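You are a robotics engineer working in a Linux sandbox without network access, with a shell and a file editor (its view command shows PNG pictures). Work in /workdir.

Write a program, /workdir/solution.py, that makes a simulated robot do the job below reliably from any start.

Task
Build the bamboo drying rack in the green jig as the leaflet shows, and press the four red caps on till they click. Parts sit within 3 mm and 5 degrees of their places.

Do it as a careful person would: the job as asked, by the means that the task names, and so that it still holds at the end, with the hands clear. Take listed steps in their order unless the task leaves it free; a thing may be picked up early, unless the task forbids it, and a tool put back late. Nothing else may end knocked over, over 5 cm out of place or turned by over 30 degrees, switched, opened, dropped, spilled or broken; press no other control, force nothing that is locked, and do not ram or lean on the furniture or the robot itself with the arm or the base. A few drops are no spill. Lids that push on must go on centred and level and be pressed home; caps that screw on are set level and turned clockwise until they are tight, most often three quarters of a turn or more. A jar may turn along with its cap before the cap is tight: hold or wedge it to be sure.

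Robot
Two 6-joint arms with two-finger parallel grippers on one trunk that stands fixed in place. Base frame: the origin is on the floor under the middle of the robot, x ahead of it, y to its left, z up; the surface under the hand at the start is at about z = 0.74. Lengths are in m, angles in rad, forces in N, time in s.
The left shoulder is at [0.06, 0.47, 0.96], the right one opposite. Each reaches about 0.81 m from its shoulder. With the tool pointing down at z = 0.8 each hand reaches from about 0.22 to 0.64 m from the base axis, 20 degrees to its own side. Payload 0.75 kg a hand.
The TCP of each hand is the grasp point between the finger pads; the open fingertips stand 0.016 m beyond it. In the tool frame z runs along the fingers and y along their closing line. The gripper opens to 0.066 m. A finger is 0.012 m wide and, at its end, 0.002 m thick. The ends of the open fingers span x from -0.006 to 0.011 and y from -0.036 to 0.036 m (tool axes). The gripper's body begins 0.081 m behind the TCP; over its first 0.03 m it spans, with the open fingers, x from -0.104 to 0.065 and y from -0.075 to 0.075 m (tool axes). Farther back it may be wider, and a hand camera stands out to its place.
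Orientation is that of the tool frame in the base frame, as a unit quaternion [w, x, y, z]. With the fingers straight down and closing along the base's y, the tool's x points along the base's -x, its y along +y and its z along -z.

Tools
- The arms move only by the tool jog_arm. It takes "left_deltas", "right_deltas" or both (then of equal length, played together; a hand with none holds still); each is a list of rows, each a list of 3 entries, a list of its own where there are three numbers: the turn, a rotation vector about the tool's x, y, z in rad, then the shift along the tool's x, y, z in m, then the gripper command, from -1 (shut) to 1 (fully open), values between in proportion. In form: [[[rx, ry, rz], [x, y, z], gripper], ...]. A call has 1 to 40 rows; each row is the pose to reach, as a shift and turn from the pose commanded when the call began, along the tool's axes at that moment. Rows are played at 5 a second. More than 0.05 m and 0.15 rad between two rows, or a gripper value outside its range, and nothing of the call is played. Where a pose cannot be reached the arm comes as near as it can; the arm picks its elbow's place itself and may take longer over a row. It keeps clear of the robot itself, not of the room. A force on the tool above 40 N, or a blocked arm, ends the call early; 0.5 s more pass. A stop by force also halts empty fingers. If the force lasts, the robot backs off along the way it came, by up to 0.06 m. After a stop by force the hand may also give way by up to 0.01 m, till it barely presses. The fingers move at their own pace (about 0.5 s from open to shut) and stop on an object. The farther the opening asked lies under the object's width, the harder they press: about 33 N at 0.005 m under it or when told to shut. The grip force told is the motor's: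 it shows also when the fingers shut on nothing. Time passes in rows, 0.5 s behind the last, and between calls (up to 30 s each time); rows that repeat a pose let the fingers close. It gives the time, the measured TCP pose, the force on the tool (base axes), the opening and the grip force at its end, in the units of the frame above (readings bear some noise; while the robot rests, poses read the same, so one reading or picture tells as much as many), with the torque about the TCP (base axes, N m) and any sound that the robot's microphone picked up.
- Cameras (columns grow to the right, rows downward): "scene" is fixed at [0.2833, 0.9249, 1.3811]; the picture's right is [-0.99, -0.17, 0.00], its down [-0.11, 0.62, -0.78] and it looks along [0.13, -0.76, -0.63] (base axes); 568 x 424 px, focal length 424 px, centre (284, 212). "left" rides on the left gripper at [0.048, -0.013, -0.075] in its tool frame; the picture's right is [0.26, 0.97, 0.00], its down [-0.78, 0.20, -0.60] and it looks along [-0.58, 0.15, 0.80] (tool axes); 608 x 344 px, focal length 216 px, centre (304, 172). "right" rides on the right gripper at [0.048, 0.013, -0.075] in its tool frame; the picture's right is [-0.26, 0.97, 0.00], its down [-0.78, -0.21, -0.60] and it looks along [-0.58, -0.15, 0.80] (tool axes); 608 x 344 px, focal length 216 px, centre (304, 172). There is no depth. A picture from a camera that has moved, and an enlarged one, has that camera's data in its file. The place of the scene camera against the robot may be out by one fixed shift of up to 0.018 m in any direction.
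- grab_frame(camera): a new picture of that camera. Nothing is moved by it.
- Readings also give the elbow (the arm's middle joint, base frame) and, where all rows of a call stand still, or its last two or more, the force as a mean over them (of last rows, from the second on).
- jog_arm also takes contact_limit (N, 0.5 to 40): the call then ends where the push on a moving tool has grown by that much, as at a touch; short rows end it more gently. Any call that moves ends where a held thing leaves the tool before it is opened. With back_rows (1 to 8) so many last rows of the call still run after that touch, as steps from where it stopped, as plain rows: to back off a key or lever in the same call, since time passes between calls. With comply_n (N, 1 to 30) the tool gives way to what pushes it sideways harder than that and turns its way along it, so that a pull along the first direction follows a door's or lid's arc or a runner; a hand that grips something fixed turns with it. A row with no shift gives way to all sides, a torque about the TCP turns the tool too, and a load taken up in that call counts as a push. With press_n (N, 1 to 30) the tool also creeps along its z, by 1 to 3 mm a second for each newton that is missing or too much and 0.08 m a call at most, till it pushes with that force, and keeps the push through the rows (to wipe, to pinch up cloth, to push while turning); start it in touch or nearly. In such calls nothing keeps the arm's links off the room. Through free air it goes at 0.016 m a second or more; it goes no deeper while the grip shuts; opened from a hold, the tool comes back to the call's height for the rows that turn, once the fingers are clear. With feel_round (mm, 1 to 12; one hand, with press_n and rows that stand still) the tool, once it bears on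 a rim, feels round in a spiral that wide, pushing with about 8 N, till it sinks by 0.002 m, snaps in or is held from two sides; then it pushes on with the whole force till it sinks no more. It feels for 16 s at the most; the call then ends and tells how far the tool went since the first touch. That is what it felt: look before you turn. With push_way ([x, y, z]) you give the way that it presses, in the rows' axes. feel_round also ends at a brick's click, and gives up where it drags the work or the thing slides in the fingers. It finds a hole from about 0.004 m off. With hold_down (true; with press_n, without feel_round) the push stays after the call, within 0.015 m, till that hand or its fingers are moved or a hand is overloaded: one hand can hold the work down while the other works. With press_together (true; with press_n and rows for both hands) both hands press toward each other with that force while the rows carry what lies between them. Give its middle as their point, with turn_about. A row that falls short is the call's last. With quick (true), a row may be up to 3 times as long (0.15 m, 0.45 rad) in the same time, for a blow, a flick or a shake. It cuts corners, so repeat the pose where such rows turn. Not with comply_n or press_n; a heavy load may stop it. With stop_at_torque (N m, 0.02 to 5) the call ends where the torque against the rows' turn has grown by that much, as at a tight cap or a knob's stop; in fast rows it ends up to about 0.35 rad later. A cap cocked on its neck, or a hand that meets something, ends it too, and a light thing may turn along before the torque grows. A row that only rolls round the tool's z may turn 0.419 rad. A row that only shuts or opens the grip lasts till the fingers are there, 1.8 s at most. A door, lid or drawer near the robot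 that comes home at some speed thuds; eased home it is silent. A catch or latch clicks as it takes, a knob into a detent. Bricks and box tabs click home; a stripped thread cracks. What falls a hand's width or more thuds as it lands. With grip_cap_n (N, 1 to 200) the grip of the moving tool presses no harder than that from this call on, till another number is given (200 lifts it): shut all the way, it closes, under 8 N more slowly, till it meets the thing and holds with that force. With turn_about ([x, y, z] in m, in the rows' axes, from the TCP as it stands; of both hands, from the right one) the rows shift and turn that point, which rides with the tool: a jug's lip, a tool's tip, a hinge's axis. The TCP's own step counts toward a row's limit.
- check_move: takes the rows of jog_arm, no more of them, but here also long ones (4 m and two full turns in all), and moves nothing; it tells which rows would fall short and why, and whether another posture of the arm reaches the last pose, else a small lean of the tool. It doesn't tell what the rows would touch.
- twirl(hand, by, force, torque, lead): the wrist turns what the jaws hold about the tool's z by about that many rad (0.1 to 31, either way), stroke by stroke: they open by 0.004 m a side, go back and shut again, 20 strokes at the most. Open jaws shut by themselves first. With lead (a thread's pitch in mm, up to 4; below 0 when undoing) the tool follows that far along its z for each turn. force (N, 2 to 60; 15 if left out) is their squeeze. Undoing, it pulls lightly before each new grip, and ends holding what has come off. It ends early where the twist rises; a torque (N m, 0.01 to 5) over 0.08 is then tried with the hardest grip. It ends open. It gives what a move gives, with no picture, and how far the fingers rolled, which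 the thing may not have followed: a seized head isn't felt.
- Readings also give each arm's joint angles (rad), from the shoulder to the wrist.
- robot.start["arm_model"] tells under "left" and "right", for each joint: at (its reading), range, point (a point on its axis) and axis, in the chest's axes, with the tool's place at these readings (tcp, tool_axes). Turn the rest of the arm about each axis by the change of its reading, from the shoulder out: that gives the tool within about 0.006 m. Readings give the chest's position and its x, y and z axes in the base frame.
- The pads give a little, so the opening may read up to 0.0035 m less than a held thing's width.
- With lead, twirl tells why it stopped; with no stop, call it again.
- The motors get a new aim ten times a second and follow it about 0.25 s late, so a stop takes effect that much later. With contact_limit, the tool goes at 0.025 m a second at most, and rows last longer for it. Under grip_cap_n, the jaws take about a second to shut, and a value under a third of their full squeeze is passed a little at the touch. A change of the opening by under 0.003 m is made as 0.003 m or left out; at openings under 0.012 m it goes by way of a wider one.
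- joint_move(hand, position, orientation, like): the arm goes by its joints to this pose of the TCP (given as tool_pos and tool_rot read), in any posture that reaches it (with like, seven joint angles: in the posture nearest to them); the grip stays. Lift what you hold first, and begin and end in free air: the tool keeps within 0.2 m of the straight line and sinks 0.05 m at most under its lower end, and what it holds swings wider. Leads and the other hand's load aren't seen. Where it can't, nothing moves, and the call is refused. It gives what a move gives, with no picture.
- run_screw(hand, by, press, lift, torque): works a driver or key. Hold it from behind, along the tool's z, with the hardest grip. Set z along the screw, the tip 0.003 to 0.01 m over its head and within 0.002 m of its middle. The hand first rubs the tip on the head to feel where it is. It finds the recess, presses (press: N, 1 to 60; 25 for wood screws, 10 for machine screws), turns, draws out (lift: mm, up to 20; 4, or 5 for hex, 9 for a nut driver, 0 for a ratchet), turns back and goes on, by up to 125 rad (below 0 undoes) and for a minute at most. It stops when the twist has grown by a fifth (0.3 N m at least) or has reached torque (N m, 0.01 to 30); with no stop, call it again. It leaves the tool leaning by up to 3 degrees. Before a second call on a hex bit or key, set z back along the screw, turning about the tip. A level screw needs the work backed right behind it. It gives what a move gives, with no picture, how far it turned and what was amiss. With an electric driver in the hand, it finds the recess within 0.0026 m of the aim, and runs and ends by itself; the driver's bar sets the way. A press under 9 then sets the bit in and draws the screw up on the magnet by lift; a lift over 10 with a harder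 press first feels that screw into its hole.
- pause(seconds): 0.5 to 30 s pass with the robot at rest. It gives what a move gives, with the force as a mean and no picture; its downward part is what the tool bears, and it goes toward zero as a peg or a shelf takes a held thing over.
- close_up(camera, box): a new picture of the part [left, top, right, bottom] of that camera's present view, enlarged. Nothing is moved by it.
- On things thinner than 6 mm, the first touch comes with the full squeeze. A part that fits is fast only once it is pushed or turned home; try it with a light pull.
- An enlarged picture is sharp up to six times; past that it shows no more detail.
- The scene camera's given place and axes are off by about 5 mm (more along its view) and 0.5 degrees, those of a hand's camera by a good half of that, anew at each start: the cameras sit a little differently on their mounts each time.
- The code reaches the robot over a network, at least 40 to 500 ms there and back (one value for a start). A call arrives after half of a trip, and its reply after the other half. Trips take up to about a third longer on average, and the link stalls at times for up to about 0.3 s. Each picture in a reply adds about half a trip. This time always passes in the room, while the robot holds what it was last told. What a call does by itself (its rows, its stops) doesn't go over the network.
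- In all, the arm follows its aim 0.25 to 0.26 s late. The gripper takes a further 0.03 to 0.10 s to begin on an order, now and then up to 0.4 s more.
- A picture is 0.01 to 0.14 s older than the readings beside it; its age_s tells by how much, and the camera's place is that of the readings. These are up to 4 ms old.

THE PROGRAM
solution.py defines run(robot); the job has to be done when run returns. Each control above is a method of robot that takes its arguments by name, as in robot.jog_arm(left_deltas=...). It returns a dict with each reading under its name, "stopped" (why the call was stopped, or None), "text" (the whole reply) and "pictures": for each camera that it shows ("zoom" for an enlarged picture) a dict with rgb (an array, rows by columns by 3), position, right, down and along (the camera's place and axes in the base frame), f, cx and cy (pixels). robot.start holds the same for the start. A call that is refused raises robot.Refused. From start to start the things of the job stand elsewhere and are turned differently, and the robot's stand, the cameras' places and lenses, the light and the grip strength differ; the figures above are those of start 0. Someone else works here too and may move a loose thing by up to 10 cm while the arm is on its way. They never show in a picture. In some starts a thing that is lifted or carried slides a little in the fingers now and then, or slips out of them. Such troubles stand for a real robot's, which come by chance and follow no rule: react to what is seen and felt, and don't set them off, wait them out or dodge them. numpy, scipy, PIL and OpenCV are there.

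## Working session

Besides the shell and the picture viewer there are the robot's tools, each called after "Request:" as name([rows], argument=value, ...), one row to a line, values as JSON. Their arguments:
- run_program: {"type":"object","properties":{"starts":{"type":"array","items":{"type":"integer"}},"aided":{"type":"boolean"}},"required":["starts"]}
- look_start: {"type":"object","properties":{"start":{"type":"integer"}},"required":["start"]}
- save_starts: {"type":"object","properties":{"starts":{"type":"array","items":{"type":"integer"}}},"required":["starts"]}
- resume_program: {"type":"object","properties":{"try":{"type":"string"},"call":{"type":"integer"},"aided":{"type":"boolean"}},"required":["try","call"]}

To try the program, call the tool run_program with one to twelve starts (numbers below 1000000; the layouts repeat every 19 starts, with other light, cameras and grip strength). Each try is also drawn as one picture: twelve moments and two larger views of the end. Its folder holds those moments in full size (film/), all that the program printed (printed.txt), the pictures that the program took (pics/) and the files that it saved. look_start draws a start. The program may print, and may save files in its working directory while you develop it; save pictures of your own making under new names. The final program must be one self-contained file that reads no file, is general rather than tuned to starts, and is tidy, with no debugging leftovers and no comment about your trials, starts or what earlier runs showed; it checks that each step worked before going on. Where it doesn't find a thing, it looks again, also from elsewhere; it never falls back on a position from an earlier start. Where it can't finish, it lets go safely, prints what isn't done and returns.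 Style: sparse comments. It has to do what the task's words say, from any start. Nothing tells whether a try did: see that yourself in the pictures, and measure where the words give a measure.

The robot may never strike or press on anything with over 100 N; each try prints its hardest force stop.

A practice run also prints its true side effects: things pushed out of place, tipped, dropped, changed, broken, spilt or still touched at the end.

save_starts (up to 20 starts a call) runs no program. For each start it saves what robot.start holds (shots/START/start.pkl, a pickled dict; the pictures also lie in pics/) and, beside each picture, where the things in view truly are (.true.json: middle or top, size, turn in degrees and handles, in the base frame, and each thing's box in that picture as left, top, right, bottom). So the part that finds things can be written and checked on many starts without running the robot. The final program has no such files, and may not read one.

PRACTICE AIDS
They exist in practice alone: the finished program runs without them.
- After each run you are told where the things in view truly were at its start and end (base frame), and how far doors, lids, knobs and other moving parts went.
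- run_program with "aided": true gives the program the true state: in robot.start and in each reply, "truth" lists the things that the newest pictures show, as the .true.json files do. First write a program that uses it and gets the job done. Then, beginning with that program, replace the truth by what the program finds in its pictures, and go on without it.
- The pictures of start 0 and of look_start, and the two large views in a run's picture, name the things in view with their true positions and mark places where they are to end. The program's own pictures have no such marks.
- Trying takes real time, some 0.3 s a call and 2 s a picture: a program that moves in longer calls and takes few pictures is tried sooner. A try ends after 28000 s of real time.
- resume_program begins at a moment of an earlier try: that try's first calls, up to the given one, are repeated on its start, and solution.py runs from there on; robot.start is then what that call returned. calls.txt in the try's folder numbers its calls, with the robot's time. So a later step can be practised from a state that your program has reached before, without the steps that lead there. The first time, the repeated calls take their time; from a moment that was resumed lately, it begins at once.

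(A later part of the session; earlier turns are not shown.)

```bash
cd /workdir && cat dev/src/c_shapes* dev/src/d_colour* dev/src/e_vision*
```

```text
# ---------------------------------------------------------------- shapes

TABLE, PLATE, WALL, FOOT, RAIL, PALE, COVER, CAP, FINGER, DOWEL, OTHER = range(11)
SHADED = 16
HALF_WIDTH = 0.012
DOWEL_X, HOLE_X, NOTCH_PITCH = 0.075, 0.122, 0.042
PLATE_HEIGHT = 0.012


def box(xs, ys, zs, material):
    lo, hi = np.sort(np.array([xs, ys, zs]) * MM, axis=1).T
    return lo, hi, material


def circle(x, radius, z, n=24):
    a = np.arange(n) * 2 * np.pi / n
    out = np.c_[np.cos(a), np.sin(a), 0 * a]
    return out * radius + [x, 0, z], np.cross([0, 0, 1], out)


class Shape:
    """Boxes and upright pins (x, radius, bottom, top, rounding of the top, material); the origin is under the middle."""

    def __init__(self, name, boxes=(), pins=(), holes=(), nodes=(), step=3 * MM):
        self.name, self.pins = name, pins
        self.lo, self.hi, self.materials = (np.array([b[k] for b in boxes]) for k in range(3))
        if boxes:
            self.length, self.height = 2 * self.hi[:, 0].max(), self.hi[:, 2].max()
            self.material = boxes[0][2]
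        else:
            self.length, self.height, self.material = 2 * pins[0][1], pins[0][3], pins[0][5]
        edges = [self.box_edge(lo, hi, axis, a, b, step)
                 for lo, hi, _ in boxes for axis in range(3) for a in (0, 1) for b in (0, 1)]
        edges += [circle(x, r, z0, 40) for x, r, z0, *_ in pins if not boxes]
        self.edges = [np.vstack(e) for e in zip(*edges)]
        ends = [(x + s * r, s * r, z) for x, r, z0, z1, _, _ in pins for s, z in ((-1, z0), (1, z1))]
        ends = np.array(ends + [corner for b in boxes for corner in b[:2]])
        self.bounds = np.array([ends.min(0), ends.max(0)])
        self.core = np.array([(x, y, min(self.height, 0.018) - 0.001) for y in (-0.004, 0.004)
                              for x in np.linspace(-0.5, 0.5, 20) * (self.length - 0.012)])
        self.pegs = np.array([(x, 0, z) for x, _, z0, z1, _, _ in pins if boxes
                              for z in np.linspace(z0 + 0.015, z1 - 0.004, 4)]).reshape(-1, 3)
        across = np.linspace(-9 * MM, 9 * MM, 10)
        self.holes = [circle(x, 4.8 * MM, self.height) for x in holes]
        self.nodes = [(np.c_[x + 0 * across, across, self.height + 0 * across], np.tile([0.0, 1, 0], (10, 1)))
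                      for x in nodes]

    @staticmethod
    def box_edge(lo, hi, axis, a, b, step):
        size = hi[axis] - lo[axis]
        n = max(2, int(size / (step if size > 0.03 else step / 1.5)))
        P = np.empty((n, 3))
        P[:, axis] = lo[axis] + size * (np.arange(n) + 0.5) / n
        P[:, (axis + 1) % 3] = (lo, hi)[a][(axis + 1) % 3]
        P[:, (axis + 2) % 3] = (lo, hi)[b][(axis + 2) % 3]
        return P, np.tile(np.eye(3)[axis], (n, 1))

    def outline(self, eye):
        """Edge points with their directions, as seen from the eye."""
        edges = [self.edges]
        for x, r, z0, z1, rounding, _ in self.pins:
            to_eye = eye - [x, 0, z1 - rounding]
            slant = np.arccos(min(1, r / norm(to_eye[:2])))
            turns = np.arctan2(to_eye[1], to_eye[0]) + np.linspace(slant, 2 * np.pi - slant, int(r / 0.00036))
            out = np.c_[np.cos(turns), np.sin(turns), 0 * turns]
            rise = np.linspace(z0 + MM, z1 - rounding, 12)[:, None] * [0, 0, 1] + [x, 0, 0]
            edges += [(rise + r * side, np.tile([0.0, 0, 1], (len(rise), 1))) for side in out[[0, -1]]]
            away, above = out @ to_eye - (r - rounding), to_eye[2]
            up = np.arctan2(above, away) - np.arccos(np.minimum(rounding / np.hypot(away, above), 1))
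            crest = out * (r - rounding + rounding * np.cos(up))[:, None] + [x, 0, z1 - rounding]
            crest[:, 2] += rounding * np.sin(up)
            edges.append((crest, unit(np.gradient(crest, axis=0))))
        return [np.vstack(e) for e in zip(*edges)]

    def may_hit(self, eye, rays):
        with np.errstate(divide="ignore", invalid="ignore"):
            a, b = (self.bounds[:, None] - eye) / rays
        return np.maximum(a, b).min(1) >= np.minimum(a, b).max(1)

    def cast(self, eye, rays, up):
        """Depth and material of the first hit of each ray, and whether that is a steep face, which lies in shade."""
        depths, shaded, materials = [], [], list(self.materials)
        with np.errstate(divide="ignore", invalid="ignore"):
            if materials:
                a, b = (self.lo - eye) / rays[:, None], (self.hi - eye) / rays[:, None]
                entry = np.minimum(a, b)
                near, far = entry.max(2), np.maximum(a, b).min(2)
                depths = list(np.where((far >= near) & (near > 0), near, np.inf).T)
                shaded = list(np.take_along_axis(-np.sign(rays) * up < 0.55, entry.argmax(2), 1).T)
            for x, r, z0, z1, rounding, material in self.pins:
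                depths.append(pin_depth(eye - [x, 0, z0], rays, r, z1 - z0, rounding))
                shaded.append(np.zeros(len(rays), bool))
                materials.append(material)
        first, each = np.argmin(depths, axis=0), np.arange(len(rays))
        return np.array(depths)[first, each], np.array(materials)[first], np.array(shaded)[first, each]

    def distance(self, P):
        """Signed distance of each point to the shape."""
        gaps = []
        if len(self.materials):
            d = np.maximum(self.lo - P[:, None], P[:, None] - self.hi)
            gaps = list((norm(np.maximum(d, 0), axis=2) + np.minimum(d.max(2), 0)).T)
        for x, r, z0, z1, _, _ in self.pins:
            d = np.c_[np.hypot(P[:, 0] - x, P[:, 1]) - r, np.maximum(z0 - P[:, 2], P[:, 2] - z1)]
            gaps.append(norm(np.maximum(d, 0), axis=1) + np.minimum(d.max(1), 0))
        return np.min(gaps, axis=0)


def pin_depth(eye, rays, radius, height, rounding):
    a, b = (rays[:, :2] ** 2).sum(1), rays[:, :2] @ eye[:2]
    root = np.sqrt(b * b - a * (eye[:2] @ eye[:2] - radius ** 2))
    c, d = -eye[2] / rays[:, 2], (height - eye[2]) / rays[:, 2]
    near, far = np.maximum((-b - root) / a, np.minimum(c, d)), np.minimum((-b + root) / a, np.maximum(c, d))
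    depth = np.where((far >= near) & (near > 0), near, np.inf)
    open_rays = np.flatnonzero(np.isfinite(depth))
    for _ in range(8):
        P = eye + rays[open_rays] * depth[open_rays, None]
        beyond = np.maximum(1 - (radius - rounding) / norm(P[:, :2], axis=1, keepdims=True), 0)
        out = np.c_[P[:, :2] * beyond, np.maximum(P[:, 2] - height + rounding, 0)]
        gap, closing = norm(out, axis=1) - rounding, -(unit(out) * rays[open_rays]).sum(1)
        depth[open_rays] += np.where(gap < 1e-6, 0, np.where(closing > 0, gap / closing, np.inf))
        open_rays = open_rays[(gap >= 1e-6) & (closing > 0)]
    return depth


def jig_shape():
    boxes = [box((-114.7, 114.7), (-154.7, 154.7), (-12, 0), PLATE)]
    for s in (-1, 1):
        for y in (-122, 122):
            boxes.append(box((s * 100.8, s * 106.8), (y - 18.8, y + 18.8), (0, 6), WALL))
            boxes += [box((s * 45, s * 100.8), (y + t * 12.8, y + t * 18.8), (0, 6), WALL) for t in (-1, 1)]
    return Shape("jig", boxes, step=4 * MM)


def rail_shape():
    edges = [-140] + [42 * k + s * 12.8 for k in range(-2, 3) for s in (-1, 1)] + [140]
    teeth = [box(edges[i:i + 2], (-12, 12), (8, 16), RAIL) for i in range(0, 12, 2)]
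    return Shape("rail", [box((-140, 140), (-12, 12), (0, 8), RAIL)] + teeth, holes=(-HOLE_X, HOLE_X))


JIG = jig_shape()
SHAPES = {
    "foot": Shape("foot", [box((-100, 100), (-12, 12), (0, 18), FOOT)],
                  [(x, 0.004, 0.018, 0.054, 0.003, DOWEL) for x in (-DOWEL_X, DOWEL_X)]),
    "rail": rail_shape(),
    "slat": Shape("slat", [box((-100, 100), (-12, 12), (0, 8), PALE)], nodes=(-0.035, 0.035)),
    "cover": Shape("cover", [box((-140, 140), (-12, 12), (0, 8), COVER)], holes=(-HOLE_X, HOLE_X), nodes=(-0.06, 0.06)),
    "cap": Shape("cap", pins=[(0, 0.0095, 0, 0.018, 0.002, CAP)]),
}
COUNTS = {"foot": 2, "rail": 2, "slat": 5, "cover": 2, "cap": 4}
THIN = ("slat", "cover")

# Hulls of a finger's blade and knuckle in the tool frame, y counted from its pad.
FINGER_HULLS = [np.array(hull) * MM for hull in (
    [(s * x, y, z) for s in (-1, 1) for x, y, z in ((6, 0, 16), (6, 2.5, 16), (15, 24, -24), (18, 1.5, -50))],
    [(x, y, z) for y in (2, 34) for x, z in ((-19, -48), (-22, -62), (14, -24), (21, -30), (26, -42), (24, -62))])]



# ---------------------------------------------------------------- colours

PLATE_COLOUR = np.array([0.75, 1, 0.77])
# Material; mean and spread of log red/green, log blue/green and log green; how the two ratios go together.
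COLOURS = [
    (TABLE, (0.23, -0.29, 4.4), (0.02, 0.026, 0.4), -0.2),
    (TABLE, (0.26, -0.33, 4.2), (0.024, 0.03, 0.6), -0.4),
    (PLATE, (-0.27, -0.24, 4.7), (0.045, 0.025, 0.5), 0.5),
    (WALL, (0.19, -0.22, 4.1), (0.035, 0.035, 0.45), -0.4),
    (FOOT, (0.335, -0.42, 4.3), (0.034, 0.06, 0.45), -0.7),
    (RAIL, (0.26, -0.62, 4.7), (0.03, 0.09, 0.4), -0.6),
    (PALE, (0.19, -0.45, 4.9), (0.028, 0.045, 0.35), -0.6),
    (PALE, (0.1, -0.35, 5.42), (0.06, 0.07, 0.09), -0.8),
    (PALE, (0.02, -0.2, 5.55), (0.05, 0.1, 0.04), 0),
    (COVER, (-0.02, -0.63, 4.85), (0.028, 0.11, 0.4), 0.3),
    (CAP, (0.96, -0.21, 4.1), (0.16, 0.07, 0.5), 0),
    (FINGER, (0.03, -0.07, 3.7), (0.04, 0.05, 0.55), -0.4),
]


def likeness(rgb, tint):
    """How likely each colour is to be each material; without a tint the colour cast is taken as unknown."""
    c = (rgb * (1 if tint is None else tint) + 8).astype(np.float32)
    light = np.log(c[..., 1])
    red, blue = np.log(c[..., 0]) - light, np.log(c[..., 2]) - light
    grain = (1.5 / c[..., 1]) ** 2 + (0.06 ** 2 if tint is None else 0)
    like = np.zeros(light.shape + (OTHER + 1,), np.float32)
    like[..., OTHER] = 4
    for material, mean, spread, link in COLOURS:
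        a, b = red - mean[0], blue - mean[1]
        aa, bb, ab = spread[0] ** 2 + grain, spread[1] ** 2 + grain, link * spread[0] * spread[1]
        det = aa * bb - ab * ab
        far = (a * a * bb + b * b * aa - 2 * a * b * ab) / det + ((light - mean[2]) / spread[2]) ** 2
        like[..., material] += (1 + far / 7) ** -5 / np.sqrt(det) / spread[2]
    like /= like.sum(-1, keepdims=True)
    like[..., DOWEL] = like[..., PALE] + like[..., RAIL]
    return like

# ---------------------------------------------------------------- pictures

PLAIN = 0.03


def camera_pose(picture):
    return pose(square(np.array([picture["right"], picture["down"], picture["along"]]).T), picture["position"])


def unhidden(lens, gap, f, centre, size):
    """The pixels that the fingers leave free."""
    free = np.ones(size[::-1], np.uint8)
    for side in (-1, 1):
        for hull in FINGER_HULLS:
            X = apply(inv(lens), (hull + [0, gap / 2, 0]) * [1, side, 1])
            outline = cv2.convexHull((f * X[:, :2] / np.maximum(X[:, 2:], 1e-3) + centre).astype(np.int32))
            cv2.fillConvexPoly(free, outline, 0)
            cv2.polylines(free, [outline], True, 0, int(2 + f / 70))
    return free


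class View:
    """A picture with its camera's true pose and the pixels that the fingers leave free."""

    def __init__(self, picture, arm=None):
        self.rgb, self.arm = np.asarray(picture["rgb"]), arm
        self.f, self.centre = picture["f"], np.array([picture["cx"], picture["cy"]]) - 0.5
        self.size = np.array(self.rgb.shape[1::-1])
        self.T = camera_pose(picture)
        self.free = np.ones(self.rgb.shape[:2], np.uint8)
        if arm:
            self.q = arm.solve(self.T @ inv(arm.mount), arm.q)[0]
            self.load, self.gap = arm.load(self.q), arm.gap
            self.update()
        trace("view", self)

    def tool(self, cal=None):
        return self.arm.fk(self.q + self.arm.bend(self.load, self.arm.cal if cal is None else cal))

    def update(self):
        self.T = self.tool() @ self.arm.lens()
        self.free = unhidden(self.arm.lens(), self.gap, self.f, self.centre, self.size)

    def likeness(self, rgb):
        return likeness(rgb, self.arm.tint if self.arm else None)

    def pixels(self, X):
        return self.f * X[..., :2] / np.maximum(X[..., 2:], 1e-3) + self.centre

    def project(self, P):
        return self.pixels(apply(inv(self.T), P))

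    def rays(self, uv):
        return np.c_[(uv - self.centre) / self.f, np.ones(len(uv))] @ self.T[:3, :3].T

    def clear(self, uv):
        inside = ((uv >= 1) & (uv < self.size - 2)).all(-1)
        ij = np.where(inside[..., None], uv + 0.5, 0).astype(int)
        return inside & (self.free[ij[..., 1], ij[..., 0]] > 0)

    def shows(self, P):
        X = apply(inv(self.T), P)
        return self.clear(self.pixels(X)) & (X[..., 2] > 0.02)

    def colours(self, uv):
        return cv2.remap(self.rgb, uv.astype(np.float32), None, cv2.INTER_LINEAR,
                         borderMode=cv2.BORDER_REPLICATE).astype(np.float32)

    def cast(self, uv, things):
        """What each pixel should show: its depth, and its material plus SHADED on a steep face."""
        rays = self.rays(uv)
        depth, face = np.full(len(uv), np.inf), np.full(len(uv), TABLE)
        for shape, T in things:
            eye, local = apply(inv(T), self.T[:3, 3]), rays @ T[:3, :3]
            near = np.flatnonzero(shape.may_hit(eye, local))
            if len(near):
                d, material, shaded = shape.cast(eye, local[near], T[2, :3])
                face[near] = np.where(d < depth[near], material + SHADED * shaded, face[near])
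                depth[near] = np.minimum(d, depth[near])
        return depth, face


def visible(view, P, D, T, things):
    """Those edge points that show in the view, with their pixels and the normals there."""
    X = apply(inv(view.T) @ T, P)
    uv = view.pixels(X)
    keep = np.flatnonzero((X[:, 2] > 0.02) & view.clear(uv))
    keep = keep[view.cast(uv[keep], things)[0] > X[keep, 2] - 0.6 * MM]
    along = unit(view.project(apply(T, P[keep] + 1e-4 * D[keep])) - uv[keep])
    return P[keep], uv[keep], along[:, ::-1] * [-1, 1], view.f / X[keep, 2]


def profiles(view, uv, normal, reach):
    s = np.arange(-reach - 3, reach + 3.01, 0.5)
    grid = uv[:, None] + normal[:, None] * s[:, None]
    along = normal[:, None, ::-1] * [-1, 1]
    return s[6:-6], sum(view.colours(grid + k * along) for k in (-1, 0, 1)) / 3, view.clear(grid)


def peaks(s, score, strength, least):
    """Where each row of the score is highest, refined on the strength."""
    rows = np.arange(len(score))
    crest = np.zeros(score.shape, bool)
    crest[:, 1:-1] = (strength[:, 1:-1] >= strength[:, :-2]) & (strength[:, 1:-1] >= strength[:, 2:])
    score = score * crest
    j = np.clip((score * np.exp(-0.5 * (s / s[-1]) ** 2)).argmax(1), 1, len(s) - 2)
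    a, b, c = (strength[rows, j + k] for k in (-1, 0, 1))
    return s[j] + 0.25 * np.clip((a - c) / (a - 2 * b + c - 1e-6), -2, 2), score[rows, j] > least


def match_outline(view, shape, T, things, reach):
    P, uv, normal, scale = visible(view, *shape.outline(apply(inv(T), view.T[:3, 3])), T, things)
    if not len(P):
        return P, uv, normal, np.zeros(0, bool)
    pixels = int(np.clip(reach * np.median(scale), 3, 45))
    offsets = np.array([-pixels - 2.5, -2.5, -0.25, 0.25, 2.5, pixels + 2.5])
    probes = (uv + normal * offsets[:, None, None]).reshape(-1, 2)
    depth, face = (a.reshape(6, -1) for a in view.cast(probes, things))
    own = np.abs(depth - view.f / scale) < 0.7 * MM + 3 / scale
    alone = view.cast(probes[2 * len(P):4 * len(P)], [(shape, T)])[0].reshape(2, -1)
    own[2:4] |= np.isfinite(alone) & (alone <= depth[2:4]) & np.isinf(alone[::-1])
    rank = own * (1 + (face < SHADED) + 2 * np.isin(face, (PLATE, PALE, DOWEL)))
    rank[(face == PLATE) & (shape is JIG)] = 5
    flip = rank[3] > rank[2]
    level = apply(inv(T), view.T[:3, 3] + view.rays(probes) * np.minimum(depth, 9).reshape(-1, 1))[:, 2].reshape(6, -1)
    face, level = np.where(flip, face[::-1], face), np.where(flip, level[::-1], level)
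    normal = np.where(flip[:, None], -normal, normal)
    inner, outer = face[2], face[3]
    crease = outer == inner + SHADED
    keep = (inner != outer) & (face[1] == inner) & (rank[2:4].max(0) > 0) & (inner != TABLE)
    keep &= (inner < SHADED) | (face[0] == inner) & (outer != inner - SHADED)
    keep &= np.where(crease, level[3] < P[:, 2], face[4] % SHADED == outer % SHADED)
    keep &= view.clear(uv + 3 * normal) & view.clear(uv - 3 * normal)
    P, uv, normal, inner, crease = P[keep], uv[keep], normal[keep], inner[keep], crease[keep]
    if not len(P):
        return P, uv, normal, np.zeros(0, bool)
    s, colour, clear = profiles(view, uv, normal, pixels)
    like = view.likeness(colour)
    mine = np.take_along_axis(like, inner[:, None, None] % SHADED, 2)[..., 0]
    light = np.log(colour[..., 1] + 10)
    slope = norm(colour[:, 8:-4] - colour[:, 4:-8], axis=2) / (norm(colour[:, 6:-6], axis=2) + 30)
    darker = np.clip((light[:, 1:-11] - light[:, 11:-1]) / 0.4, 0, 1) * crease[:, None]
    differs = np.maximum(1 - mine[:, 11:-1], darker) - like[:, 11:-1, FINGER]
    brown = like[:, 1:-11, [TABLE, FOOT, DOWEL]].sum(2) * np.isin(inner, (FOOT, DOWEL))[:, None]
    plain = 0.4 * np.minimum(brown, 1) * np.clip(slope / PLAIN - 1, 0, 1)
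    fits = np.maximum(mine[:, 1:-11] * differs, plain) * clear[:, 1:-11] * clear[:, 11:-1]
    at, good = peaks(s, np.sqrt(slope) * fits * (fits > 0.15), slope, 0.04)
    use = good | (inner < SHADED)
    return P[use], (uv + normal * at[:, None])[use], normal[use], good[use]


def match_mark(view, mark, is_hole, T, things, reach):
    """Matches the rim of a hole or the dark line of a bamboo node."""
    P, uv, normal, scale = visible(view, *mark, T, things)
    if len(P) < 5 or scale.min() < 1200:
        return P[:0], uv[:0], normal[:0], np.zeros(0, bool)
    if is_hole:
        middle = view.project(apply(T, mark[0].mean(0)))
        normal = normal * np.sign(((uv - middle) * normal).sum(1))[:, None]
    s, colour, clear = profiles(view, uv, normal, int(np.clip(reach * np.median(scale), 3, 20)))
    light = np.log(colour[..., 1] + 10)
    if is_hole:
        strength = light[:, 8:-4] - light[:, 4:-8]
        strength = strength * colour[:, 6:-6, 1] / colour[..., 1].max(1, keepdims=True).clip(1)
    else:
        light = cv2.GaussianBlur(light, (0, 0), max(0.8, np.median(scale) * 0.8 * MM), sigmaY=0.01)
        strength = np.minimum(light[:, :-12], light[:, 12:]) - light[:, 6:-6]
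    at, good = peaks(s, strength * clear[:, 6:-6], strength, 0.08 if is_hole else 0.025)
    return P[good], (uv + normal * at[:, None])[good], normal[good], good[good]


class Fit:
    """The pose of a shape that best explains some views, given a guess and its spread along the shape's axes.

    Each camera may be off by the slack, and its edges may bleed a little. Riders move with the shape, others
    only hide it.
    """

    def __init__(self, shape, guess, views, spread, others=(), reaches=(6, 3, 1.5, 1), start=None,
                 slack=0.01 * MM, riders=()):
        pieces = [(shape, np.eye(4))] + [(rider, inv(guess) @ T) for rider, T in riders]
        prior = np.diag(np.r_[spread, [slack, slack, slack, 0.4] * len(views)] ** -2)
        self.T = guess if start is None else start
        errors = np.zeros((len(views), 4))
        for reach in np.array(reaches) * MM:
            matches = [self.match(view, pieces, shift(*error[:3]) @ self.T, list(others), reach)
                       for view, error in zip(views, errors)]
            for step in range(5):
                H, g = prior.copy(), -prior @ np.r_[untwist(inv(guess) @ self.T), errors.ravel()]
                self.support = 0
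                for i, (view, (P, uv, normal, bleed, _)) in enumerate(zip(views, matches)):
                    M = inv(view.T) @ shift(*errors[i, :3]) @ self.T
                    X = apply(M, P)
                    miss = ((uv - view.pixels(X)) * normal).sum(1) - bleed * errors[i, 3]
                    scale = view.f / X[:, 2]
                    push = np.c_[normal, -(normal * X[:, :2]).sum(1) / X[:, 2]] * scale[:, None] @ M[:3, :3]
                    J = np.zeros((len(P), len(prior)))
                    J[:, :6] = np.c_[push, np.cross(P, push)]
                    J[:, 6 + 4 * i:10 + 4 * i] = np.c_[push @ self.T[:3, :3].T, bleed]
                    noise = np.hypot(0.4, 0.15 * MM * scale)
                    width = np.maximum(1.5 * noise, reach * scale * 0.55 ** (step + 1))
                    w = 1 / (1 + (miss / width) ** 2) ** 2 / noise ** 2 / (1 + len(P) / 40)
                    H += J.T @ (J * w[:, None])
                    g += J.T @ (w * miss)
                    self.support += (np.abs(miss) < 2.5 * noise).sum()
                change = np.linalg.solve(H, g)
                self.T = self.T @ twist(change[:6])
                errors += change[6:].reshape(-1, 4)
        self.share = self.support / max(sum(m[4] for m in matches), 1)
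        self.covariance = np.linalg.inv(H)[:6, :6]
        trace("fit", self, pieces, views, matches, errors)

    @staticmethod
    def match(view, pieces, T, others, reach):
        things, found = [(shape, T @ offset) for shape, offset in pieces], []
        for i, (shape, offset) in enumerate(pieces):
            everything = things + others
            kinds = [(match_outline(view, *things[i], everything, reach), 1)]
            if reach < 6 * MM:
                kinds += [(match_mark(view, mark, True, things[i][1], everything, reach), -1) for mark in shape.holes]
                kinds += [(match_mark(view, mark, False, things[i][1], everything, reach), 0) for mark in shape.nodes]
            found += [(apply(offset, P), uv, normal, np.full(len(P), bleed), good) for (P, uv, normal, good), bleed in kinds]
        *columns, good = (np.concatenate(column) for column in zip(*found))
        return *(column[good] for column in columns), len(good)


class Chart:
    """What the views show on a level plane: the likeness to each material, cell by cell."""

    def __init__(self, corner, size, z, cell):
        self.corner, self.cell = np.array(corner), cell
        i, j = np.mgrid[:int(size[0] / cell), :int(size[1] / cell)]
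        self.points = np.dstack([corner[0] + i * cell, corner[1] + j * cell, z + 0 * i])
        self.sum = np.zeros(i.shape + (OTHER + 1,), np.float32)
        self.weight = np.zeros(i.shape, np.float32)

    def add(self, view):
        X = apply(inv(view.T), self.points)
        uv = view.pixels(X)
        seen = view.clear(uv) & (X[..., 2] > 0.02)
        sight = view.T[:3, 3] - self.points[seen]
        steep = np.clip(sight[:, 2] / norm(sight, axis=1), 0, 1)
        like = view.likeness(view.colours(uv)[seen])
        weight = (np.minimum(view.f / X[seen, 2] / 500, 2) * steep ** 2) ** 2 * (1 - 0.9 * like[:, FINGER])
        self.sum[seen] += like * weight[:, None]
        self.weight[seen] += weight

    def evidence(self, *materials):
        return (2 * self.sum[..., list(materials)].sum(2) - self.weight) / (self.weight + 0.01)

    def rectangles(self, evidence, length, width, rim, turns):
        """For each cell, the best match with a rectangle that has a rim of something else, and its heading."""
        n = int((np.hypot(length, width) / 2 + rim) / self.cell) + 2
        x, y = np.mgrid[-n:n + 1, -n:n + 1] * self.cell
        best, turned = np.full(evidence.shape, -9.0), np.zeros(evidence.shape)
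        for a in turns:
            out = np.maximum(np.abs(x * np.cos(a) + y * np.sin(a)) - length / 2,
                             np.abs(y * np.cos(a) - x * np.sin(a)) - width / 2)
            inside, around = out < 0, (out > rim / 4) & (out < rim)
            kernel = (inside / inside.sum() - around / around.sum()).astype(np.float32) / 2
            score = cv2.filter2D(evidence, -1, kernel, borderType=cv2.BORDER_CONSTANT)
            turned[score > best] = a
            best = np.maximum(best, score)
        return best, turned
```

```bash
cd /workdir && cat dev/src/e_world* dev/src/f_calib* dev/src/g_bench*
```

```text
# ---------------------------------------------------------------- parts

class Part:
    def __init__(self, kind, T):
        self.kind, self.shape, self.T = kind, SHAPES[kind], T
        self.seat = None

    @property
    def placed(self):
        return self.seat is not None

    @property
    def middle(self):
        return apply(self.T, [0, 0, self.shape.height / 2])


def resemblance(views, points, material, thing, others):
    """How many of a thing's points the views show, and how well their colour fits the material."""
    P = apply(thing[1], points)
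    shown, total = np.zeros(len(P)), 0.0
    for view in views:
        uv = view.project(P)
        depth, face = view.cast(uv, [thing])
        seen = view.shows(P) & (face == material) & (depth <= view.cast(uv, others)[0])
        like = view.likeness(view.colours(uv[None])[0])[seen]
        total += like[:, material].sum() + 0.6 * (material == RAIL) * like[:, PALE].sum()
        shown += seen
    return (shown > 0).mean(), total / max(shown.sum(), 1)


def best_views(views, shape, T, count):
    """Views that show the shape large, from above and from different sides."""
    P = apply(T, shape.core)
    sights = unit(np.array([view.T[:3, 3] - T[:3, 3] for view in views]))
    worth = np.array([view.shows(P) * np.sqrt(view.f) / norm(view.T[:3, 3] - T[:3, 3]) for view in views])
    worth *= sights[:, 2:] ** 4
    chosen, covered = [], np.zeros(len(P))
    while len(chosen) < count and worth.any():
        i = int((np.sqrt(covered + worth) - np.sqrt(covered)).sum(1).argmax())
        chosen.append(views[i])
        covered += worth[i]
        worth *= np.minimum(norm(sights - sights[i], axis=1, keepdims=True) / 0.3 + 0.02, 1) ** 2
        worth[i] = 0
    return chosen


def nearby(things, T, radius=0.3):
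    return [(shape, S) for shape, S in things if norm(S[:2, 3] - T[:2, 3]) < radius]


def loose_spread(kind, height):
    if kind == "cap":
        return np.array([0.01, 0.01, height, 1e-3, 1e-3, 1e-3])
    return np.array([0.015, 0.01, height, 0.3 if kind in THIN else 0.1 if kind == "foot" else 5 * height, 8 * height, 0.06])


def stands_out(view, shape, T, others):
    """False where it is as bright beside the part as on it, as on a sheet of paper."""
    body = np.median(view.colours(view.project(apply(T, shape.core))[None])[0, :, 1])
    for side in (-1, 1):
        uv = view.project(apply(T, shape.core * [1, 0, 1] + [0, side * 0.019, 0]))
        uv = uv[view.clear(uv) & (view.cast(uv, others + [(shape, T)])[1] % SHADED != shape.material)]
        if len(uv) > 10 and np.median(view.colours(uv[None])[0, :, 1]) > 0.85 * body:
            return False
    return True


def confirm(kind, guess, views, others, slack, height):
    """Fits a part near the guess, whose height is as doubtful as given; gives its pose if the views bear it out."""
    shape, others = SHAPES[kind], nearby(others, guess)
    guess = rolled(guess, shape, -roll_of(guess))
    views = best_views(views, shape, guess, 3)
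    if not views:
        return None
    best = None
    for roll in (0, -0.7, 0.7) if kind in THIN else (0, -0.3, 0.3) if kind == "foot" else (0,):
        start = rolled(guess, shape, roll)
        fit = Fit(shape, guess, views, loose_spread(kind, height), others, (9, 5, 2.5, 1.5), start, slack)
        if best is None or fit.share > best.share + 0.03:
            best = fit
        if best.share > 0.93:
            break
    shown, colour = resemblance(views, shape.core, shape.material, (shape, best.T), others)
    trace("confirm", kind, best, shown, colour)
    good = shown > 0.5 and colour > 0.35 and best.share > 0.4 and colour + best.share > 1.15
    if kind == "foot":
        pegs = resemblance(views, shape.pegs, DOWEL, (shape, best.T), others)[1]
        good = shown > 0.5 and pegs > 0.3 and best.share + pegs + min(colour, 0.4) > 1.4
    if kind == "slat":
        good = good and stands_out(views[0], shape, best.T, others)
    return best.T if good else None


def candidates(chart, kind, table):
    shape = SHAPES[kind]
    evidence = chart.evidence(shape.material)
    if kind == "cap":
        score, turned = chart.rectangles(evidence, 0.017, 0.017, 0.022, [0])
    else:
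        score, turned = chart.rectangles(evidence, shape.length, 0.02, 0.014, np.arange(-90, 90, 3) * DEG)
    for _ in range(COUNTS[kind] + 4):
        at = np.unravel_index(score.argmax(), score.shape)
        if score[at] < (0.76 if kind == "cap" else 0.3):
            break
        T = pose(rz(turned[at]), np.r_[chart.points[at][:2], table + 0.009 * (kind in THIN)])
        trace("candidate", kind, T, score[at])
        local = np.abs(apply(inv(T), chart.points))
        score[(local[..., 0] < max(0.7 * shape.length, 0.018)) & (local[..., 1] < 0.018)] = -1
        yield T


def settled(shape, T, things):
    """The pose in which the shape comes to rest if it is let down on the things, no lower than T."""
    flat, x = pose(rz(heading(T)), T[:3, 3]), np.linspace(-0.5, 0.5, 41) * shape.length
    z = np.arange(0.001, 0.08, 0.002)
    P = apply(flat, np.stack(np.meshgrid(x, [-0.008, 0, 0.008], z, indexing="ij"), -1).reshape(-1, 3))
    solid = np.any([other.distance(apply(inv(S), P)) < 0 for other, S in things], axis=0)
    ground = (solid.reshape(len(x), 3, -1) * (z + 0.001)).max((1, 2))
    slopes = np.linspace(-0.4, 0.4, 81) * (shape.length > 0.1)
    heights = (ground - slopes[:, None] * x).max(1)
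    i = (heights + 0.005 * np.abs(slopes)).argmin()
    return flat @ pose(ry(-np.arctan(slopes[i])), (0, 0, heights[i]))


def overlap(A, B, kind):
    x, y, _ = np.abs(apply(inv(A), B[:3, 3]))
    return x < SHAPES[kind].length / 2 + 0.005 and y < 0.014


def roll_of(T):
    return np.arctan2(T[2, 1], T[2, 2])


def rolled(T, shape, angle):
    """The pose turned about the shape's own long axis."""
    return T @ shift(z=shape.height / 2) @ pose(rx(angle)) @ shift(z=-shape.height / 2)

# ---------------------------------------------------------------- looking

FREE_SPREAD = np.r_[[0.03] * 3, [0.1] * 3]


def tool_turn(yaw, lean=0.0, roll=0.0):
    """Fingers down, leaning toward the heading yaw; the hand's camera looks that way too."""
    return rz(yaw) @ rx(roll) @ ry(-lean) @ DOWN


class Eyes:
    """Finds the jig, calibrates both arms on it and chooses where to look from."""

    def __init__(self, robot):
        self.robot = robot
        self.arms = {hand: Arm(robot, hand) for hand in HANDS}
        self.table = 0.74
        self.jig = None
        self.sightings = []
        self.tints = {hand: [] for hand in HANDS}

    def other(self, arm):
        return self.arms["right" if arm.hand == "left" else "left"]

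    def park(self, arm):
        spot = arm.shoulder + [0.24, arm.side * 0.02, 0.1]
        if norm(arm.tool[:3, 3] - spot) > 0.04:
            self.travel(arm, pose(DOWN, spot), self.table + 0.16)

    def travel(self, arm, goal, height, pace=0.035):
        """Moves to the goal, no lower than the height on the way."""
        here, goals = arm.tool, []
        if norm(goal[:2, 3] - here[:2, 3]) > 0.03 or norm(rotvec(goal[:3, :3] @ here[:3, :3].T)) > 0.3:
            for T in (here, goal):
                above = shift(z=height - T[2, 3]) @ T
                if T[2, 3] < height - 0.005 and arm.posture(above) is not None:
                    goals.append(above)
        arm.move(*goals, goal, pace=pace)

    def viewpoint(self, arm, target, yaw, lean, distance, sight=(-0.33, 0, 0.94)):
        """The tool pose from which the camera sees the target in that direction, or None."""
        R = tool_turn(yaw, lean)
        T = pose(R, target - R @ (unit(np.array(sight)) * distance + arm.mount[:3, 3]))
        behind = self.jig is not None and T[0, 3] > self.jig[0, 3] + 0.16
        if T[2, 3] < self.table + 0.11 or T[0, 3] < 0.2 or behind or arm.side * T[1, 3] < -0.12:
            return None
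        return T if arm.posture(T) is not None and arm.stretch(T) < arm.span - 0.02 else None

    def frame(self, arm, points, margin=14):
        """A picture enlarged on the points."""
        first = self.robot.start["pictures"][arm.hand]
        size = np.array(first["rgb"].shape[1::-1])
        X = apply(inv(arm.tool @ arm.lens()), points)
        X = X[X[:, 2] > 0.02]
        if not len(X):
            return arm.picture()
        uv = first["f"] * X[:, :2] / X[:, 2:] + [first["cx"], first["cy"]]
        lo, hi = np.clip(uv.min(0) - margin, 0, size), np.clip(uv.max(0) + margin, 0, size)
        share = max(((hi - lo) / size).max(), 0.2)
        if share > 0.9:
            return arm.picture()
        lo = np.clip((lo + hi - share * size) / 2, 0, size * (1 - share))
        return arm.picture(np.r_[lo, lo + share * size])

    def spot_jig(self, views):
        chart = Chart((0.0, -0.9), (1.0, 1.8), self.table + PLATE_HEIGHT, 0.005)
        for view in views:
            chart.add(view)
        score, turned = chart.rectangles(chart.evidence(PLATE), 0.23, 0.31, 0.03, np.arange(-90, 90, 3) * DEG)
        at = np.unravel_index(score.argmax(), score.shape)
        return pose(rz(turned[at]), chart.points[at]) if score[at] > 0.25 else None

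    def find_jig(self):
        for arm in self.arms.values():
            self.park(arm)
        scene = View(next(iter(self.robot.grab_frame(camera="scene")["pictures"].values())))
        self.jig = self.spot_jig([scene])
        for arm in self.arms.values():
            for y in (0.1, 0.35):
                if self.jig is None:
                    self.travel(arm, pose(DOWN, (0.3, arm.side * y, self.table + 0.33)), self.table + 0.2)
                    self.jig = self.spot_jig([arm.picture()])
            self.park(arm)
        if self.jig is None:
            raise Trouble("the green jig was not found")

    def sight_jig(self, view, guess, reaches):
        fit = Fit(JIG, guess, [view], FREE_SPREAD, reaches=reaches)
        if fit.share < 0.6 or fit.support < 100:
            return None
        floor = np.diag(np.r_[[0.15 * MM] * 3, [0.03 * DEG] * 3] ** 2)
        uv = view.project(apply(fit.T, [(x, y, 0) for x in np.linspace(-0.1, 0.1, 15) for y in np.linspace(-0.09, 0.09, 15)]))
        colour = view.colours(uv[None])[0, view.clear(uv)]
        if len(colour) > 30:
            tints = self.tints[view.arm.hand]
            tints.append(PLATE_COLOUR / np.median(colour / colour[:, 1:2].clip(1), axis=0))
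            view.arm.tint = np.median(tints, axis=0)
        return view, inv(view.T) @ fit.T, np.linalg.cholesky(np.linalg.inv(fit.covariance + floor)).T

    def adjust(self):
        """Solves for the jig's pose and both arms' errors from all sightings."""
        arms = list(self.arms.values())

        def unpack(v):
            cals = {arm.hand: CAL_MEAN + CAL_SPREAD * v[4 + 16 * i:20 + 16 * i] for i, arm in enumerate(arms)}
            return pose(rz(v[3] / 100), v[:3] / 100), cals

        def misses(v):
            jig, cals = unpack(v)
            out = [v[4:]]
            for view, seen, weight in self.sightings:
                cal = cals[view.arm.hand]
                e = weight @ untwist(inv(jig) @ view.tool(cal) @ view.arm.lens(cal) @ seen)
                out.append(e * (1 + e @ e / 25) ** -0.25)
            return np.concatenate(out)

        v = np.concatenate([100 * self.jig[:3, 3], [100 * heading(self.jig)]]
                           + [(arm.cal - CAL_MEAN) / CAL_SPREAD for arm in arms])
        result = least_squares(misses, v, max_nfev=8, ftol=1e-3)
        self.jig, cals = unpack(result.x)
        for arm in arms:
            arm.cal = cals[arm.hand]
        self.table = self.jig[2, 3] - PLATE_HEIGHT
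        trace("adjust", self, result)

    def calibration_poses(self, arm, count):
        random = np.random.default_rng(0)
        options = []
        for _ in range(1500):
            yaw, lean = -arm.side * random.uniform(-0.6, 2.0), random.uniform(-0.45, 0.6)
            target = apply(self.jig, np.r_[random.uniform(-0.04, 0.04, 2), 0])
            T = self.viewpoint(arm, target, yaw, lean, random.uniform(0.22, 0.55), (-0.42, random.uniform(-0.1, 0.1), 0.9))
            if T is not None:
                options.append((T, arm.posture(T) * [2, 1.5, 1.5, 1.5, 1, 0.7], norm(T[:3, 3] - target)))
            if len(options) == 120:
                break
        if not options:
            raise Trouble("the jig is out of sight")
        chosen = [min(options, key=lambda o: abs(o[2] - 0.3) + norm(rotvec(o[0][:3, :3] @ DOWN)) / 5)]
        while len(chosen) < count:
            chosen.append(max(options, key=lambda o: min(norm(o[1] - c[1]) for c in chosen) / (0.15 + o[2])))
        tour = [chosen.pop(0)]
        while chosen:
            tour.append(chosen.pop(int(np.argmin([norm(c[1] - tour[-1][1]) for c in chosen]))))
        return [T for T, _, _ in tour]

    def calibrate(self):
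        corners = np.array([(x, y, 0) for x in (-0.115, 0.115) for y in (-0.155, 0.155)])
        views = []
        for arm in sorted(self.arms.values(), key=lambda a: norm(a.shoulder - self.jig[:3, 3])):
            seen = 0
            for T in self.calibration_poses(arm, 12):
                self.travel(arm, T, self.table + 0.12)
                view = self.frame(arm, apply(self.jig, corners), 14 if seen > 1 else 45)
                views.append(view)
                sighting = self.sight_jig(view, self.jig, (12, 6, 3, 1.5)) if seen else None
                if sighting is None:
                    guess = self.spot_jig([view])
                    sighting = None if guess is None else self.sight_jig(view, guess, (25, 15, 8, 4, 2, 1.5))
                if sighting:
                    self.sightings.append(sighting)
                    seen += 1
                    if seen in (1, 2, 4, 7):
                        self.adjust()
            if seen < 4:
                raise Trouble(f"the {arm.hand} camera could not make out the jig")
            self.park(arm)
        self.adjust()
        for view in views:
            view.update()
        self.sightings = [s for s in (self.sight_jig(view, self.jig, (3, 1.5)) for view in views) if s]
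        self.adjust()
        for view in views:
            view.update()
        return views



LOOK_TURNS = [(yaw, lean) for yaw in np.arange(-12, 12) * np.pi / 12 for lean in np.arange(-0.3, 0.65, 0.15)]
LOOK_ROTATIONS = np.array([tool_turn(*turn) for turn in LOOK_TURNS])
LOOK_SIGHTS = unit(np.array([(x, y, 1) for x in (-0.15, -0.3, -0.5, -0.8) for y in (-0.4, 0, 0.4)]))


class Bench(Eyes):
    """Keeps track of the parts."""

    def __init__(self, robot):
        super().__init__(robot)
        self.parts = []
        self.bearers = []

    @property
    def clear_height(self):
        return self.table + 0.125

    def things(self, *without):
        return [(JIG, self.jig)] + [(part.shape, part.T) for part in self.parts if part not in without]

    def placed(self, kind):
        return [part for part in self.parts if part.kind == kind and part.placed]

    def loose(self, kind):
        return [part for part in self.parts if part.kind == kind and not part.placed]

    def lookout(self, arm, points, side, distance, yaw):
        """The best tool pose to see the points from, about that far toward that side and with about that heading."""
        first, lens = self.robot.start["pictures"][arm.hand], arm.lens()
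        centre, size = np.array([first["cx"], first["cy"]]), np.array(first["rgb"].shape[1::-1])
        free = unhidden(lens, OPEN, first["f"], centre, size)
        turn, sight, far = (a.ravel() for a in np.meshgrid(np.arange(len(LOOK_TURNS)), np.arange(len(LOOK_SIGHTS)),
                                                           [0.85, 1, 1.2, 1.5, 1.9]))
        T = np.tile(np.eye(4), (len(turn), 1, 1))
        T[:, :3, :3] = R = LOOK_ROTATIONS[turn]
        back = -np.einsum("nij,nj->ni", R, LOOK_SIGHTS[sight])
        T[:, :3, 3] = p = points.mean(0) + back * distance * far[:, None] - R @ lens[:3, 3]
        effort = arm.effort(T)
        fine = np.isfinite(effort) & (p[:, 2] > self.table + 0.115) & (arm.side * p[:, 1] > -0.2)
        fine &= (p[:, 0] > 0.18) & (p[:, 0] < self.jig[0, 3] + 0.2)
        T, turn, back, far, effort = T[fine], turn[fine], back[fine], far[fine], effort[fine]
        X = apply(inv(lens), (points - T[:, None, :3, 3]) @ T[:, :3, :3])
        uv = (first["f"] * X[..., :2] / np.maximum(X[..., 2:], 1e-3) + centre).astype(int)
        inside = ((uv > 8) & (uv < size - 8)).all(-1)
        uv *= inside[..., None]
        shown = (inside & (free[uv[..., 1], uv[..., 0]] > 0)).mean(1)
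        yaws, leans = np.array(LOOK_TURNS)[turn].T
        cost = 1.2 * np.log(far) + 2 * norm(back - unit(np.array(side)), axis=1) - 5 * shown + 0.1 * effort
        cost += 0.25 * np.abs(wrap(yaws - yaw)) + 0.2 * np.abs(leans)
        for i in np.argsort(cost)[:200]:
            if arm.posture(T[i]) is not None:
                return T[i]
        raise Trouble("a place is out of sight")

    def take_over(self, arm):
        self.park(self.other(arm))

    def look(self, arm, points, side=(0, 0, 1), distance=0.22, yaw=None):
        self.take_over(arm)
        goal = self.lookout(arm, points, side, distance, heading(arm.tool) + np.pi if yaw is None else yaw)
        arm.opening = OPEN
        self.travel(arm, goal, self.clear_height)
        return self.frame(arm, points, 22)

    def look_down(self, x, y, half, arm=None):
        arm = arm or self.arms["left" if y > 0 else "right"]
        steps = np.linspace(-half, half, 6)
        points = np.array([(x + dx, y + dy, self.table + 0.01) for dx in steps for dy in steps])
        return self.look(arm, points, distance=2.4 * half, yaw=0)

    def survey(self, wide=False, expected=()):
        """Looks over the whole table and lists the loose parts anew."""
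        x, y = self.jig[:2, 3]
        columns = np.array([0.56, 0.33, 0.11, -0.11, -0.33, -0.56] if wide else [0.44, 0.22, 0, -0.22, -0.44])
        rows = (-0.07, 0.08, 0.23) if wide else (-0.01, 0.2)
        views = [self.look_down(x + dx, y + dy, 0.14)
                 for i, dy in enumerate(columns) for dx in rows[::(-1) ** i]]
        chart = Chart((x - 0.24, y - 0.68), (0.64, 1.32), self.table + 0.014, 0.003)
        for view in views:
            chart.add(view)
        self.parts = [part for part in self.parts if part.placed]
        for kind in SHAPES:
            guesses = [T for name, T in expected if name == kind]
            for guess in guesses + [settled(SHAPES[kind], T, self.things()) for T in candidates(chart, kind, self.table)]:
                known = self.placed(kind) + self.loose(kind)
                beyond = guess[0, 3] > x + (0.24 if kind == "slat" else 0.38)
                if len(known) == COUNTS[kind] or beyond or any(overlap(part.T, guess, kind) for part in known):
                    continue
                T = confirm(kind, guess, views, self.things(), 1 * MM, (4 if kind in THIN else 1.5) * MM)
                if T is not None and not any(overlap(part.T, T, kind) for part in known):
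                    self.parts.append(Part(kind, T))
        self.bearers = self.bearers or [part.T for part in self.loose("slat")
                                        if part.T[2, 3] > self.table + 0.008 and abs(part.T[2, 0]) < 0.04]
        trace("survey", self, chart, views)

    def views_of(self, arm, part, yaw=None):
        shape = part.shape
        points = apply(part.T, np.vstack([shape.core, shape.pegs, shape.bounds, shape.bounds * [1, -1, 1]]))
        across = unit(np.cross([0, 0, 1], part.T[:3, 0]))
        if part.kind == "cap":
            points = part.middle + 0.025 * np.array([(1, 0, 0), (-1, 0, 0), (0, 1, 0), (0, -1, 0), (0, 0, 0)])
            across = unit(np.cross([0, 0, 1], part.middle - arm.shoulder))
        return [self.look(arm, points, [0, 0, 1] + s * 0.35 * across, 0.2 if shape.length < 0.25 else 0.23, yaw)
                for s in (-1, 1)]

    def measure(self, part, views, *guesses):
        for guess in (part.T, *guesses):
            T = confirm(part.kind, guess, views, self.things(part), 0.35 * MM, (1.5 if part.kind == "cap" else 4) * MM)
            if T is not None:
                part.T = T
                return
        raise Trouble(f"a {part.kind} is not where it was expected")

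    def anchor(self, view, *without, held=()):
        """The small shift by which the jig and the rack lie off in this view; the view is corrected by it."""
        riders = [(part.shape, part.T) for part in self.parts if part.placed and part not in without]
        hiding = [(part.shape, part.T) for part in self.parts if not part.placed or part in without] + list(held)
        spread = np.r_[[1.5 * MM] * 3, [0.15 * DEG] * 3]
        fit = Fit(JIG, self.jig, [view], spread, nearby(hiding, self.jig), (4, 2, 1), riders=riders)
        off = fit.T @ inv(self.jig)
        view.T = inv(off) @ view.T
        return off
```

```bash
cd /workdir && cat dev/src/h_plan*
```

```text
# ---------------------------------------------------------------- grips

TIP = 0.016
LEANS = np.arange(-20, 36, 5) * DEG
GRIP_OPENINGS = (0.044, 0.038, 0.033)
BODY = np.array([(x, y, -0.081) for x in np.linspace(-0.104, 0.065, 12) for y in np.linspace(-0.075, 0.075, 11)])
Carry = namedtuple("Carry", "cost arm grip end opening")


def finger_points(opening):
    return np.array([(x * (0.006 + 0.22 * back), side * (opening / 2 + y * (0.003 + 0.5 * back)), TIP - back)
                     for back in (0, 0.006, 0.013, 0.021, 0.03, 0.04, 0.055)
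                     for x in (-1, 0, 1) for y in (0, 1) for side in (-1, 1)])


def grip_at(x, floor, yaw, lean, back):
    """The tool pose that has its pads, that far behind their tips, at x and the tips' lowest edge at the floor."""
    R = tool_turn(yaw, lean)
    z = floor + back * np.cos(lean) + 0.006 * abs(np.sin(lean))
    return pose(R, np.array([x, 0, z]) - R @ [0, 0, TIP - back])


@lru_cache
def grips(kind, by_dowel=False):
    """Tool poses in the part's frame, and their costs."""
    round_about = np.arange(24) * np.pi / 12
    if kind == "cap":
        found = [(grip_at(0, 0.005, yaw, lean, 0.006), (lean / 0.4) ** 2)
                 for yaw in round_about for lean in LEANS[LEANS > -0.01]]
    elif by_dowel:
        found = [(grip_at(x, 0.024, yaw, lean, 0.01), (lean / 0.5) ** 2 + 2 * np.cos(yaw) ** 2)
                 for x in (-DOWEL_X, DOWEL_X) for yaw in round_about for lean in LEANS[LEANS > -0.01]]
    else:
        floor, best = (0.001 if kind in THIN else 0.003), (0.021 if kind in ("rail", "cover") else 0)
        found = [(grip_at(x, floor, yaw, lean, 0.004), (lean / 0.45) ** 2 + ((abs(x) - best) / 0.028) ** 2
                  + 1.5 * (kind == "cover" and x * np.cos(yaw) >= 0))
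                 for x in np.arange(-2, 3) * 0.021 for yaw in (0, np.pi) for lean in LEANS]
    return tuple(np.array(column) for column in zip(*found))


def variants(kind, T):
    count = 24 if kind == "cap" else 2
    return np.array([T @ pose(rz(2 * np.pi * i / count)) for i in range(count)])


def as_gripped(part):
    """The pose by which to set the fingers: a strip that lies rolled is taken across its corners."""
    roll = roll_of(part.T)
    if abs(roll) < 4 * DEG or part.kind not in THIN:
        return rolled(part.T, part.shape, -roll)
    if abs(roll) < 12 * DEG:
        return part.T
    kept = np.sign(roll) * np.clip(abs(roll) - 20 * DEG, 0, 20 * DEG)
    lowest = HALF_WIDTH * abs(np.sin(roll)) + part.shape.height / 2 * (np.cos(roll) - np.cos(kept))
    return shift(z=0.022 * abs(np.sin(kept)) - lowest) @ rolled(part.T, part.shape, kept - roll)


class Planner(Bench):
    """Chooses arm and grip for a part, and a stop on the way where one hand cannot do it alone."""

    def __init__(self, robot):
        super().__init__(robot)
        self.failed_grips = []

    def room(self, tool, opening, things):
        """How much room the open hand has in that pose."""
        fingers, body = apply(tool, finger_points(opening)), apply(tool, BODY)
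        gaps = [body[:, 2].min() - self.table - 0.028]
        for shape, T in nearby(things, tool, 0.33):
            gaps += [shape.distance(apply(inv(T), fingers)).min(), shape.distance(apply(inv(T), body)).min() - 0.012]
        return min(gaps)

    def opening_for(self, tool, things):
        for margin in (0.004, 0.002, 0):
            for opening in GRIP_OPENINGS:
                if self.room(tool, opening, things) > margin:
                    return opening
        return None

    def reachable(self, arm, tool):
        return arm.posture(tool) is not None and arm.posture(shift(z=self.clear_height - tool[2, 3]) @ tool) is not None

    def carry(self, part, start, ends, end_costs=0.0, by_dowel=False, extra=0.0):
        """The best way for one hand to bring the part from the start to one of the ends, or None."""
        G, costs = grips(part.kind, by_dowel)
        arms, things = list(self.arms.values()), self.things(part)
        table = np.array([costs + extra + arm.effort(start @ G) + arm.effort(ends[:, None] @ G) for arm in arms])
        table += np.reshape(end_costs, (-1, 1))
        for _ in range(150):
            a, e, g = np.unravel_index(table.argmin(), table.shape)
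            if not np.isfinite(table[a, e, g]):
                break
            opening = self.opening_for(start @ G[g], things) if self.reachable(arms[a], start @ G[g]) else None
            if opening is None:
                table[a, :, g] = np.inf
            elif self.room(ends[e] @ G[g], 0.03, things) < -0.001 or not self.reachable(arms[a], ends[e] @ G[g]):
                table[a, e, g] = np.inf
            else:
                return Carry(table[a, e, g], arms[a], G[g], ends[e], opening)
        return None

    def onward_costs(self, kind, stops, target):
        G, costs = grips(kind)
        return np.min([(costs + arm.effort(variants(kind, target)[:, None] @ G).min(0) + arm.effort(stops[:, None] @ G)).min(1)
                       for arm in self.arms.values()], axis=0)

    def footprint(self, part, margin):
        length, width = part.shape.bounds[1, :2] + margin
        return np.array([(x, y, 0) for x in np.linspace(-length, length, int(length / 0.005) + 2)
                         for y in np.linspace(-width, width, 5)])

    def vacant(self, part, T, margin):
        P = apply(T, self.footprint(part, margin)) + [0, 0, 0.004]
        return all(shape.distance(apply(inv(S), P)).min() > 0.002 for shape, S in nearby(self.things(part), T))

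    def rests(self, part):
        """Known places where the part can be laid down."""
        stops = []
        if part.kind == "foot":
            stops = [self.jig @ pose(rz(yaw), (x, y, 0)) for x in (-0.05, 0, 0.05) for y in np.arange(-3, 4) * 0.025
                     for yaw in np.arange(24) * np.pi / 12]
            stops = [T for T in stops if (np.abs(apply(inv(self.jig) @ T, self.footprint(part, 0))[:, :2]) < [0.125, 0.15]).all()]
        if part.kind == "slat":
            on_teeth = [self.jig @ shift(0, k * NOTCH_PITCH, 0.034) for k in (-1.5, -0.5, 0.5, 1.5)]
            stops = [T for S in on_teeth + self.bearers for T in variants("slat", pose(rz(heading(S)), S[:3, 3]))]
        return [T for T in stops if self.vacant(part, T, 0.007)]

    def bare_spots(self, part, around):
        """Places on the bare table near a point, after a fresh look."""
        chart = Chart(around - 0.25, (0.5, 0.5), self.table, 0.004)
        for dx in (-0.07, 0.07):
            chart.add(self.look_down(around[0] + dx, around[1], 0.14))
        bare = cv2.blur(chart.evidence(TABLE, FOOT), (2, 2)) > 0
        outline, stops = self.footprint(part, 0.012), []
        turns = [0] if part.kind == "cap" else np.arange(12) * np.pi / 6
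        step = 0.01 if part.kind == "cap" else 0.025
        for x in np.arange(max(around[0] - 0.15, self.jig[0, 3] - 0.1), min(around[0] + 0.15, self.jig[0, 3] + 0.2), step):
            for y in np.arange(-0.15, 0.15, step) + around[1]:
                for turn in turns:
                    T = pose(rz(turn), (x, y, self.table))
                    i, j = np.clip((apply(T, outline)[:, :2] - chart.corner) / chart.cell + 0.5, 0, len(bare) - 1).astype(int).T
                    if bare[i, j].mean() > 0.97 and self.vacant(part, T, 0.012):
                        stops.append(T)
        return stops

    def relay(self, part, stops, target, extra):
        """The best way to one of the stops from which the part can be taken on to the target."""
        if not stops:
            return None
        stops = np.array(stops)
        onward = self.onward_costs(part.kind, stops, target)
        order = np.argsort(onward)[:400]
        stops, onward = stops[order], onward[order]
        if part.kind == "cap":
            stops, onward = np.concatenate([variants("cap", T) for T in stops[:120]]), np.repeat(onward[:120], 24)
        for _ in range(10):
            way = self.carry(part, as_gripped(part), stops, onward, extra=extra)
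            if way is None and part.kind == "foot":
                way = self.carry(part, as_gripped(part), stops, onward, by_dowel=True)
            if way is None or self.carry(part, way.end, variants(part.kind, target)):
                return way
            onward[norm(stops[:, :3, 3] - way.end[:3, 3], axis=1) < 0.005] = np.inf
        return None

    def direct(self, part, target, extra=0.0):
        if abs(roll_of(part.T)) > 12 * DEG:
            return None
        return self.carry(part, as_gripped(part), variants(part.kind, target), extra=extra)

    def grip_costs(self, part, views):
        """Extra costs for grips like those that failed, and for fingers that would come down on clutter beside a cap."""
        tools = as_gripped(part) @ grips(part.kind)[0]
        costs = sum(4 * np.exp(-(norm(tools[:, :3, 3] - T[:3, 3], axis=1) / 0.018) ** 2
                               - 6 * (1 - (tools[:, :3, 1] @ T[:3, 1]) ** 2)) for T in self.failed_grips)
        if part.kind != "cap":
            return costs
        tips = np.array([(x, s * y, TIP, 1) for x in (-0.005, 0.005) for y in (0.017, 0.023, 0.029) for s in (-1, 1)])
        P = (tools @ tips.T).transpose(0, 2, 1)[..., :3]
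        P[..., 2] = part.T[2, 3]
        bare = np.max([view.likeness(view.colours(view.project(P)))[..., [TABLE, FOOT]].sum(-1) for view in views], axis=0)
        return costs + 5 * (1 - bare.mean(1))
```

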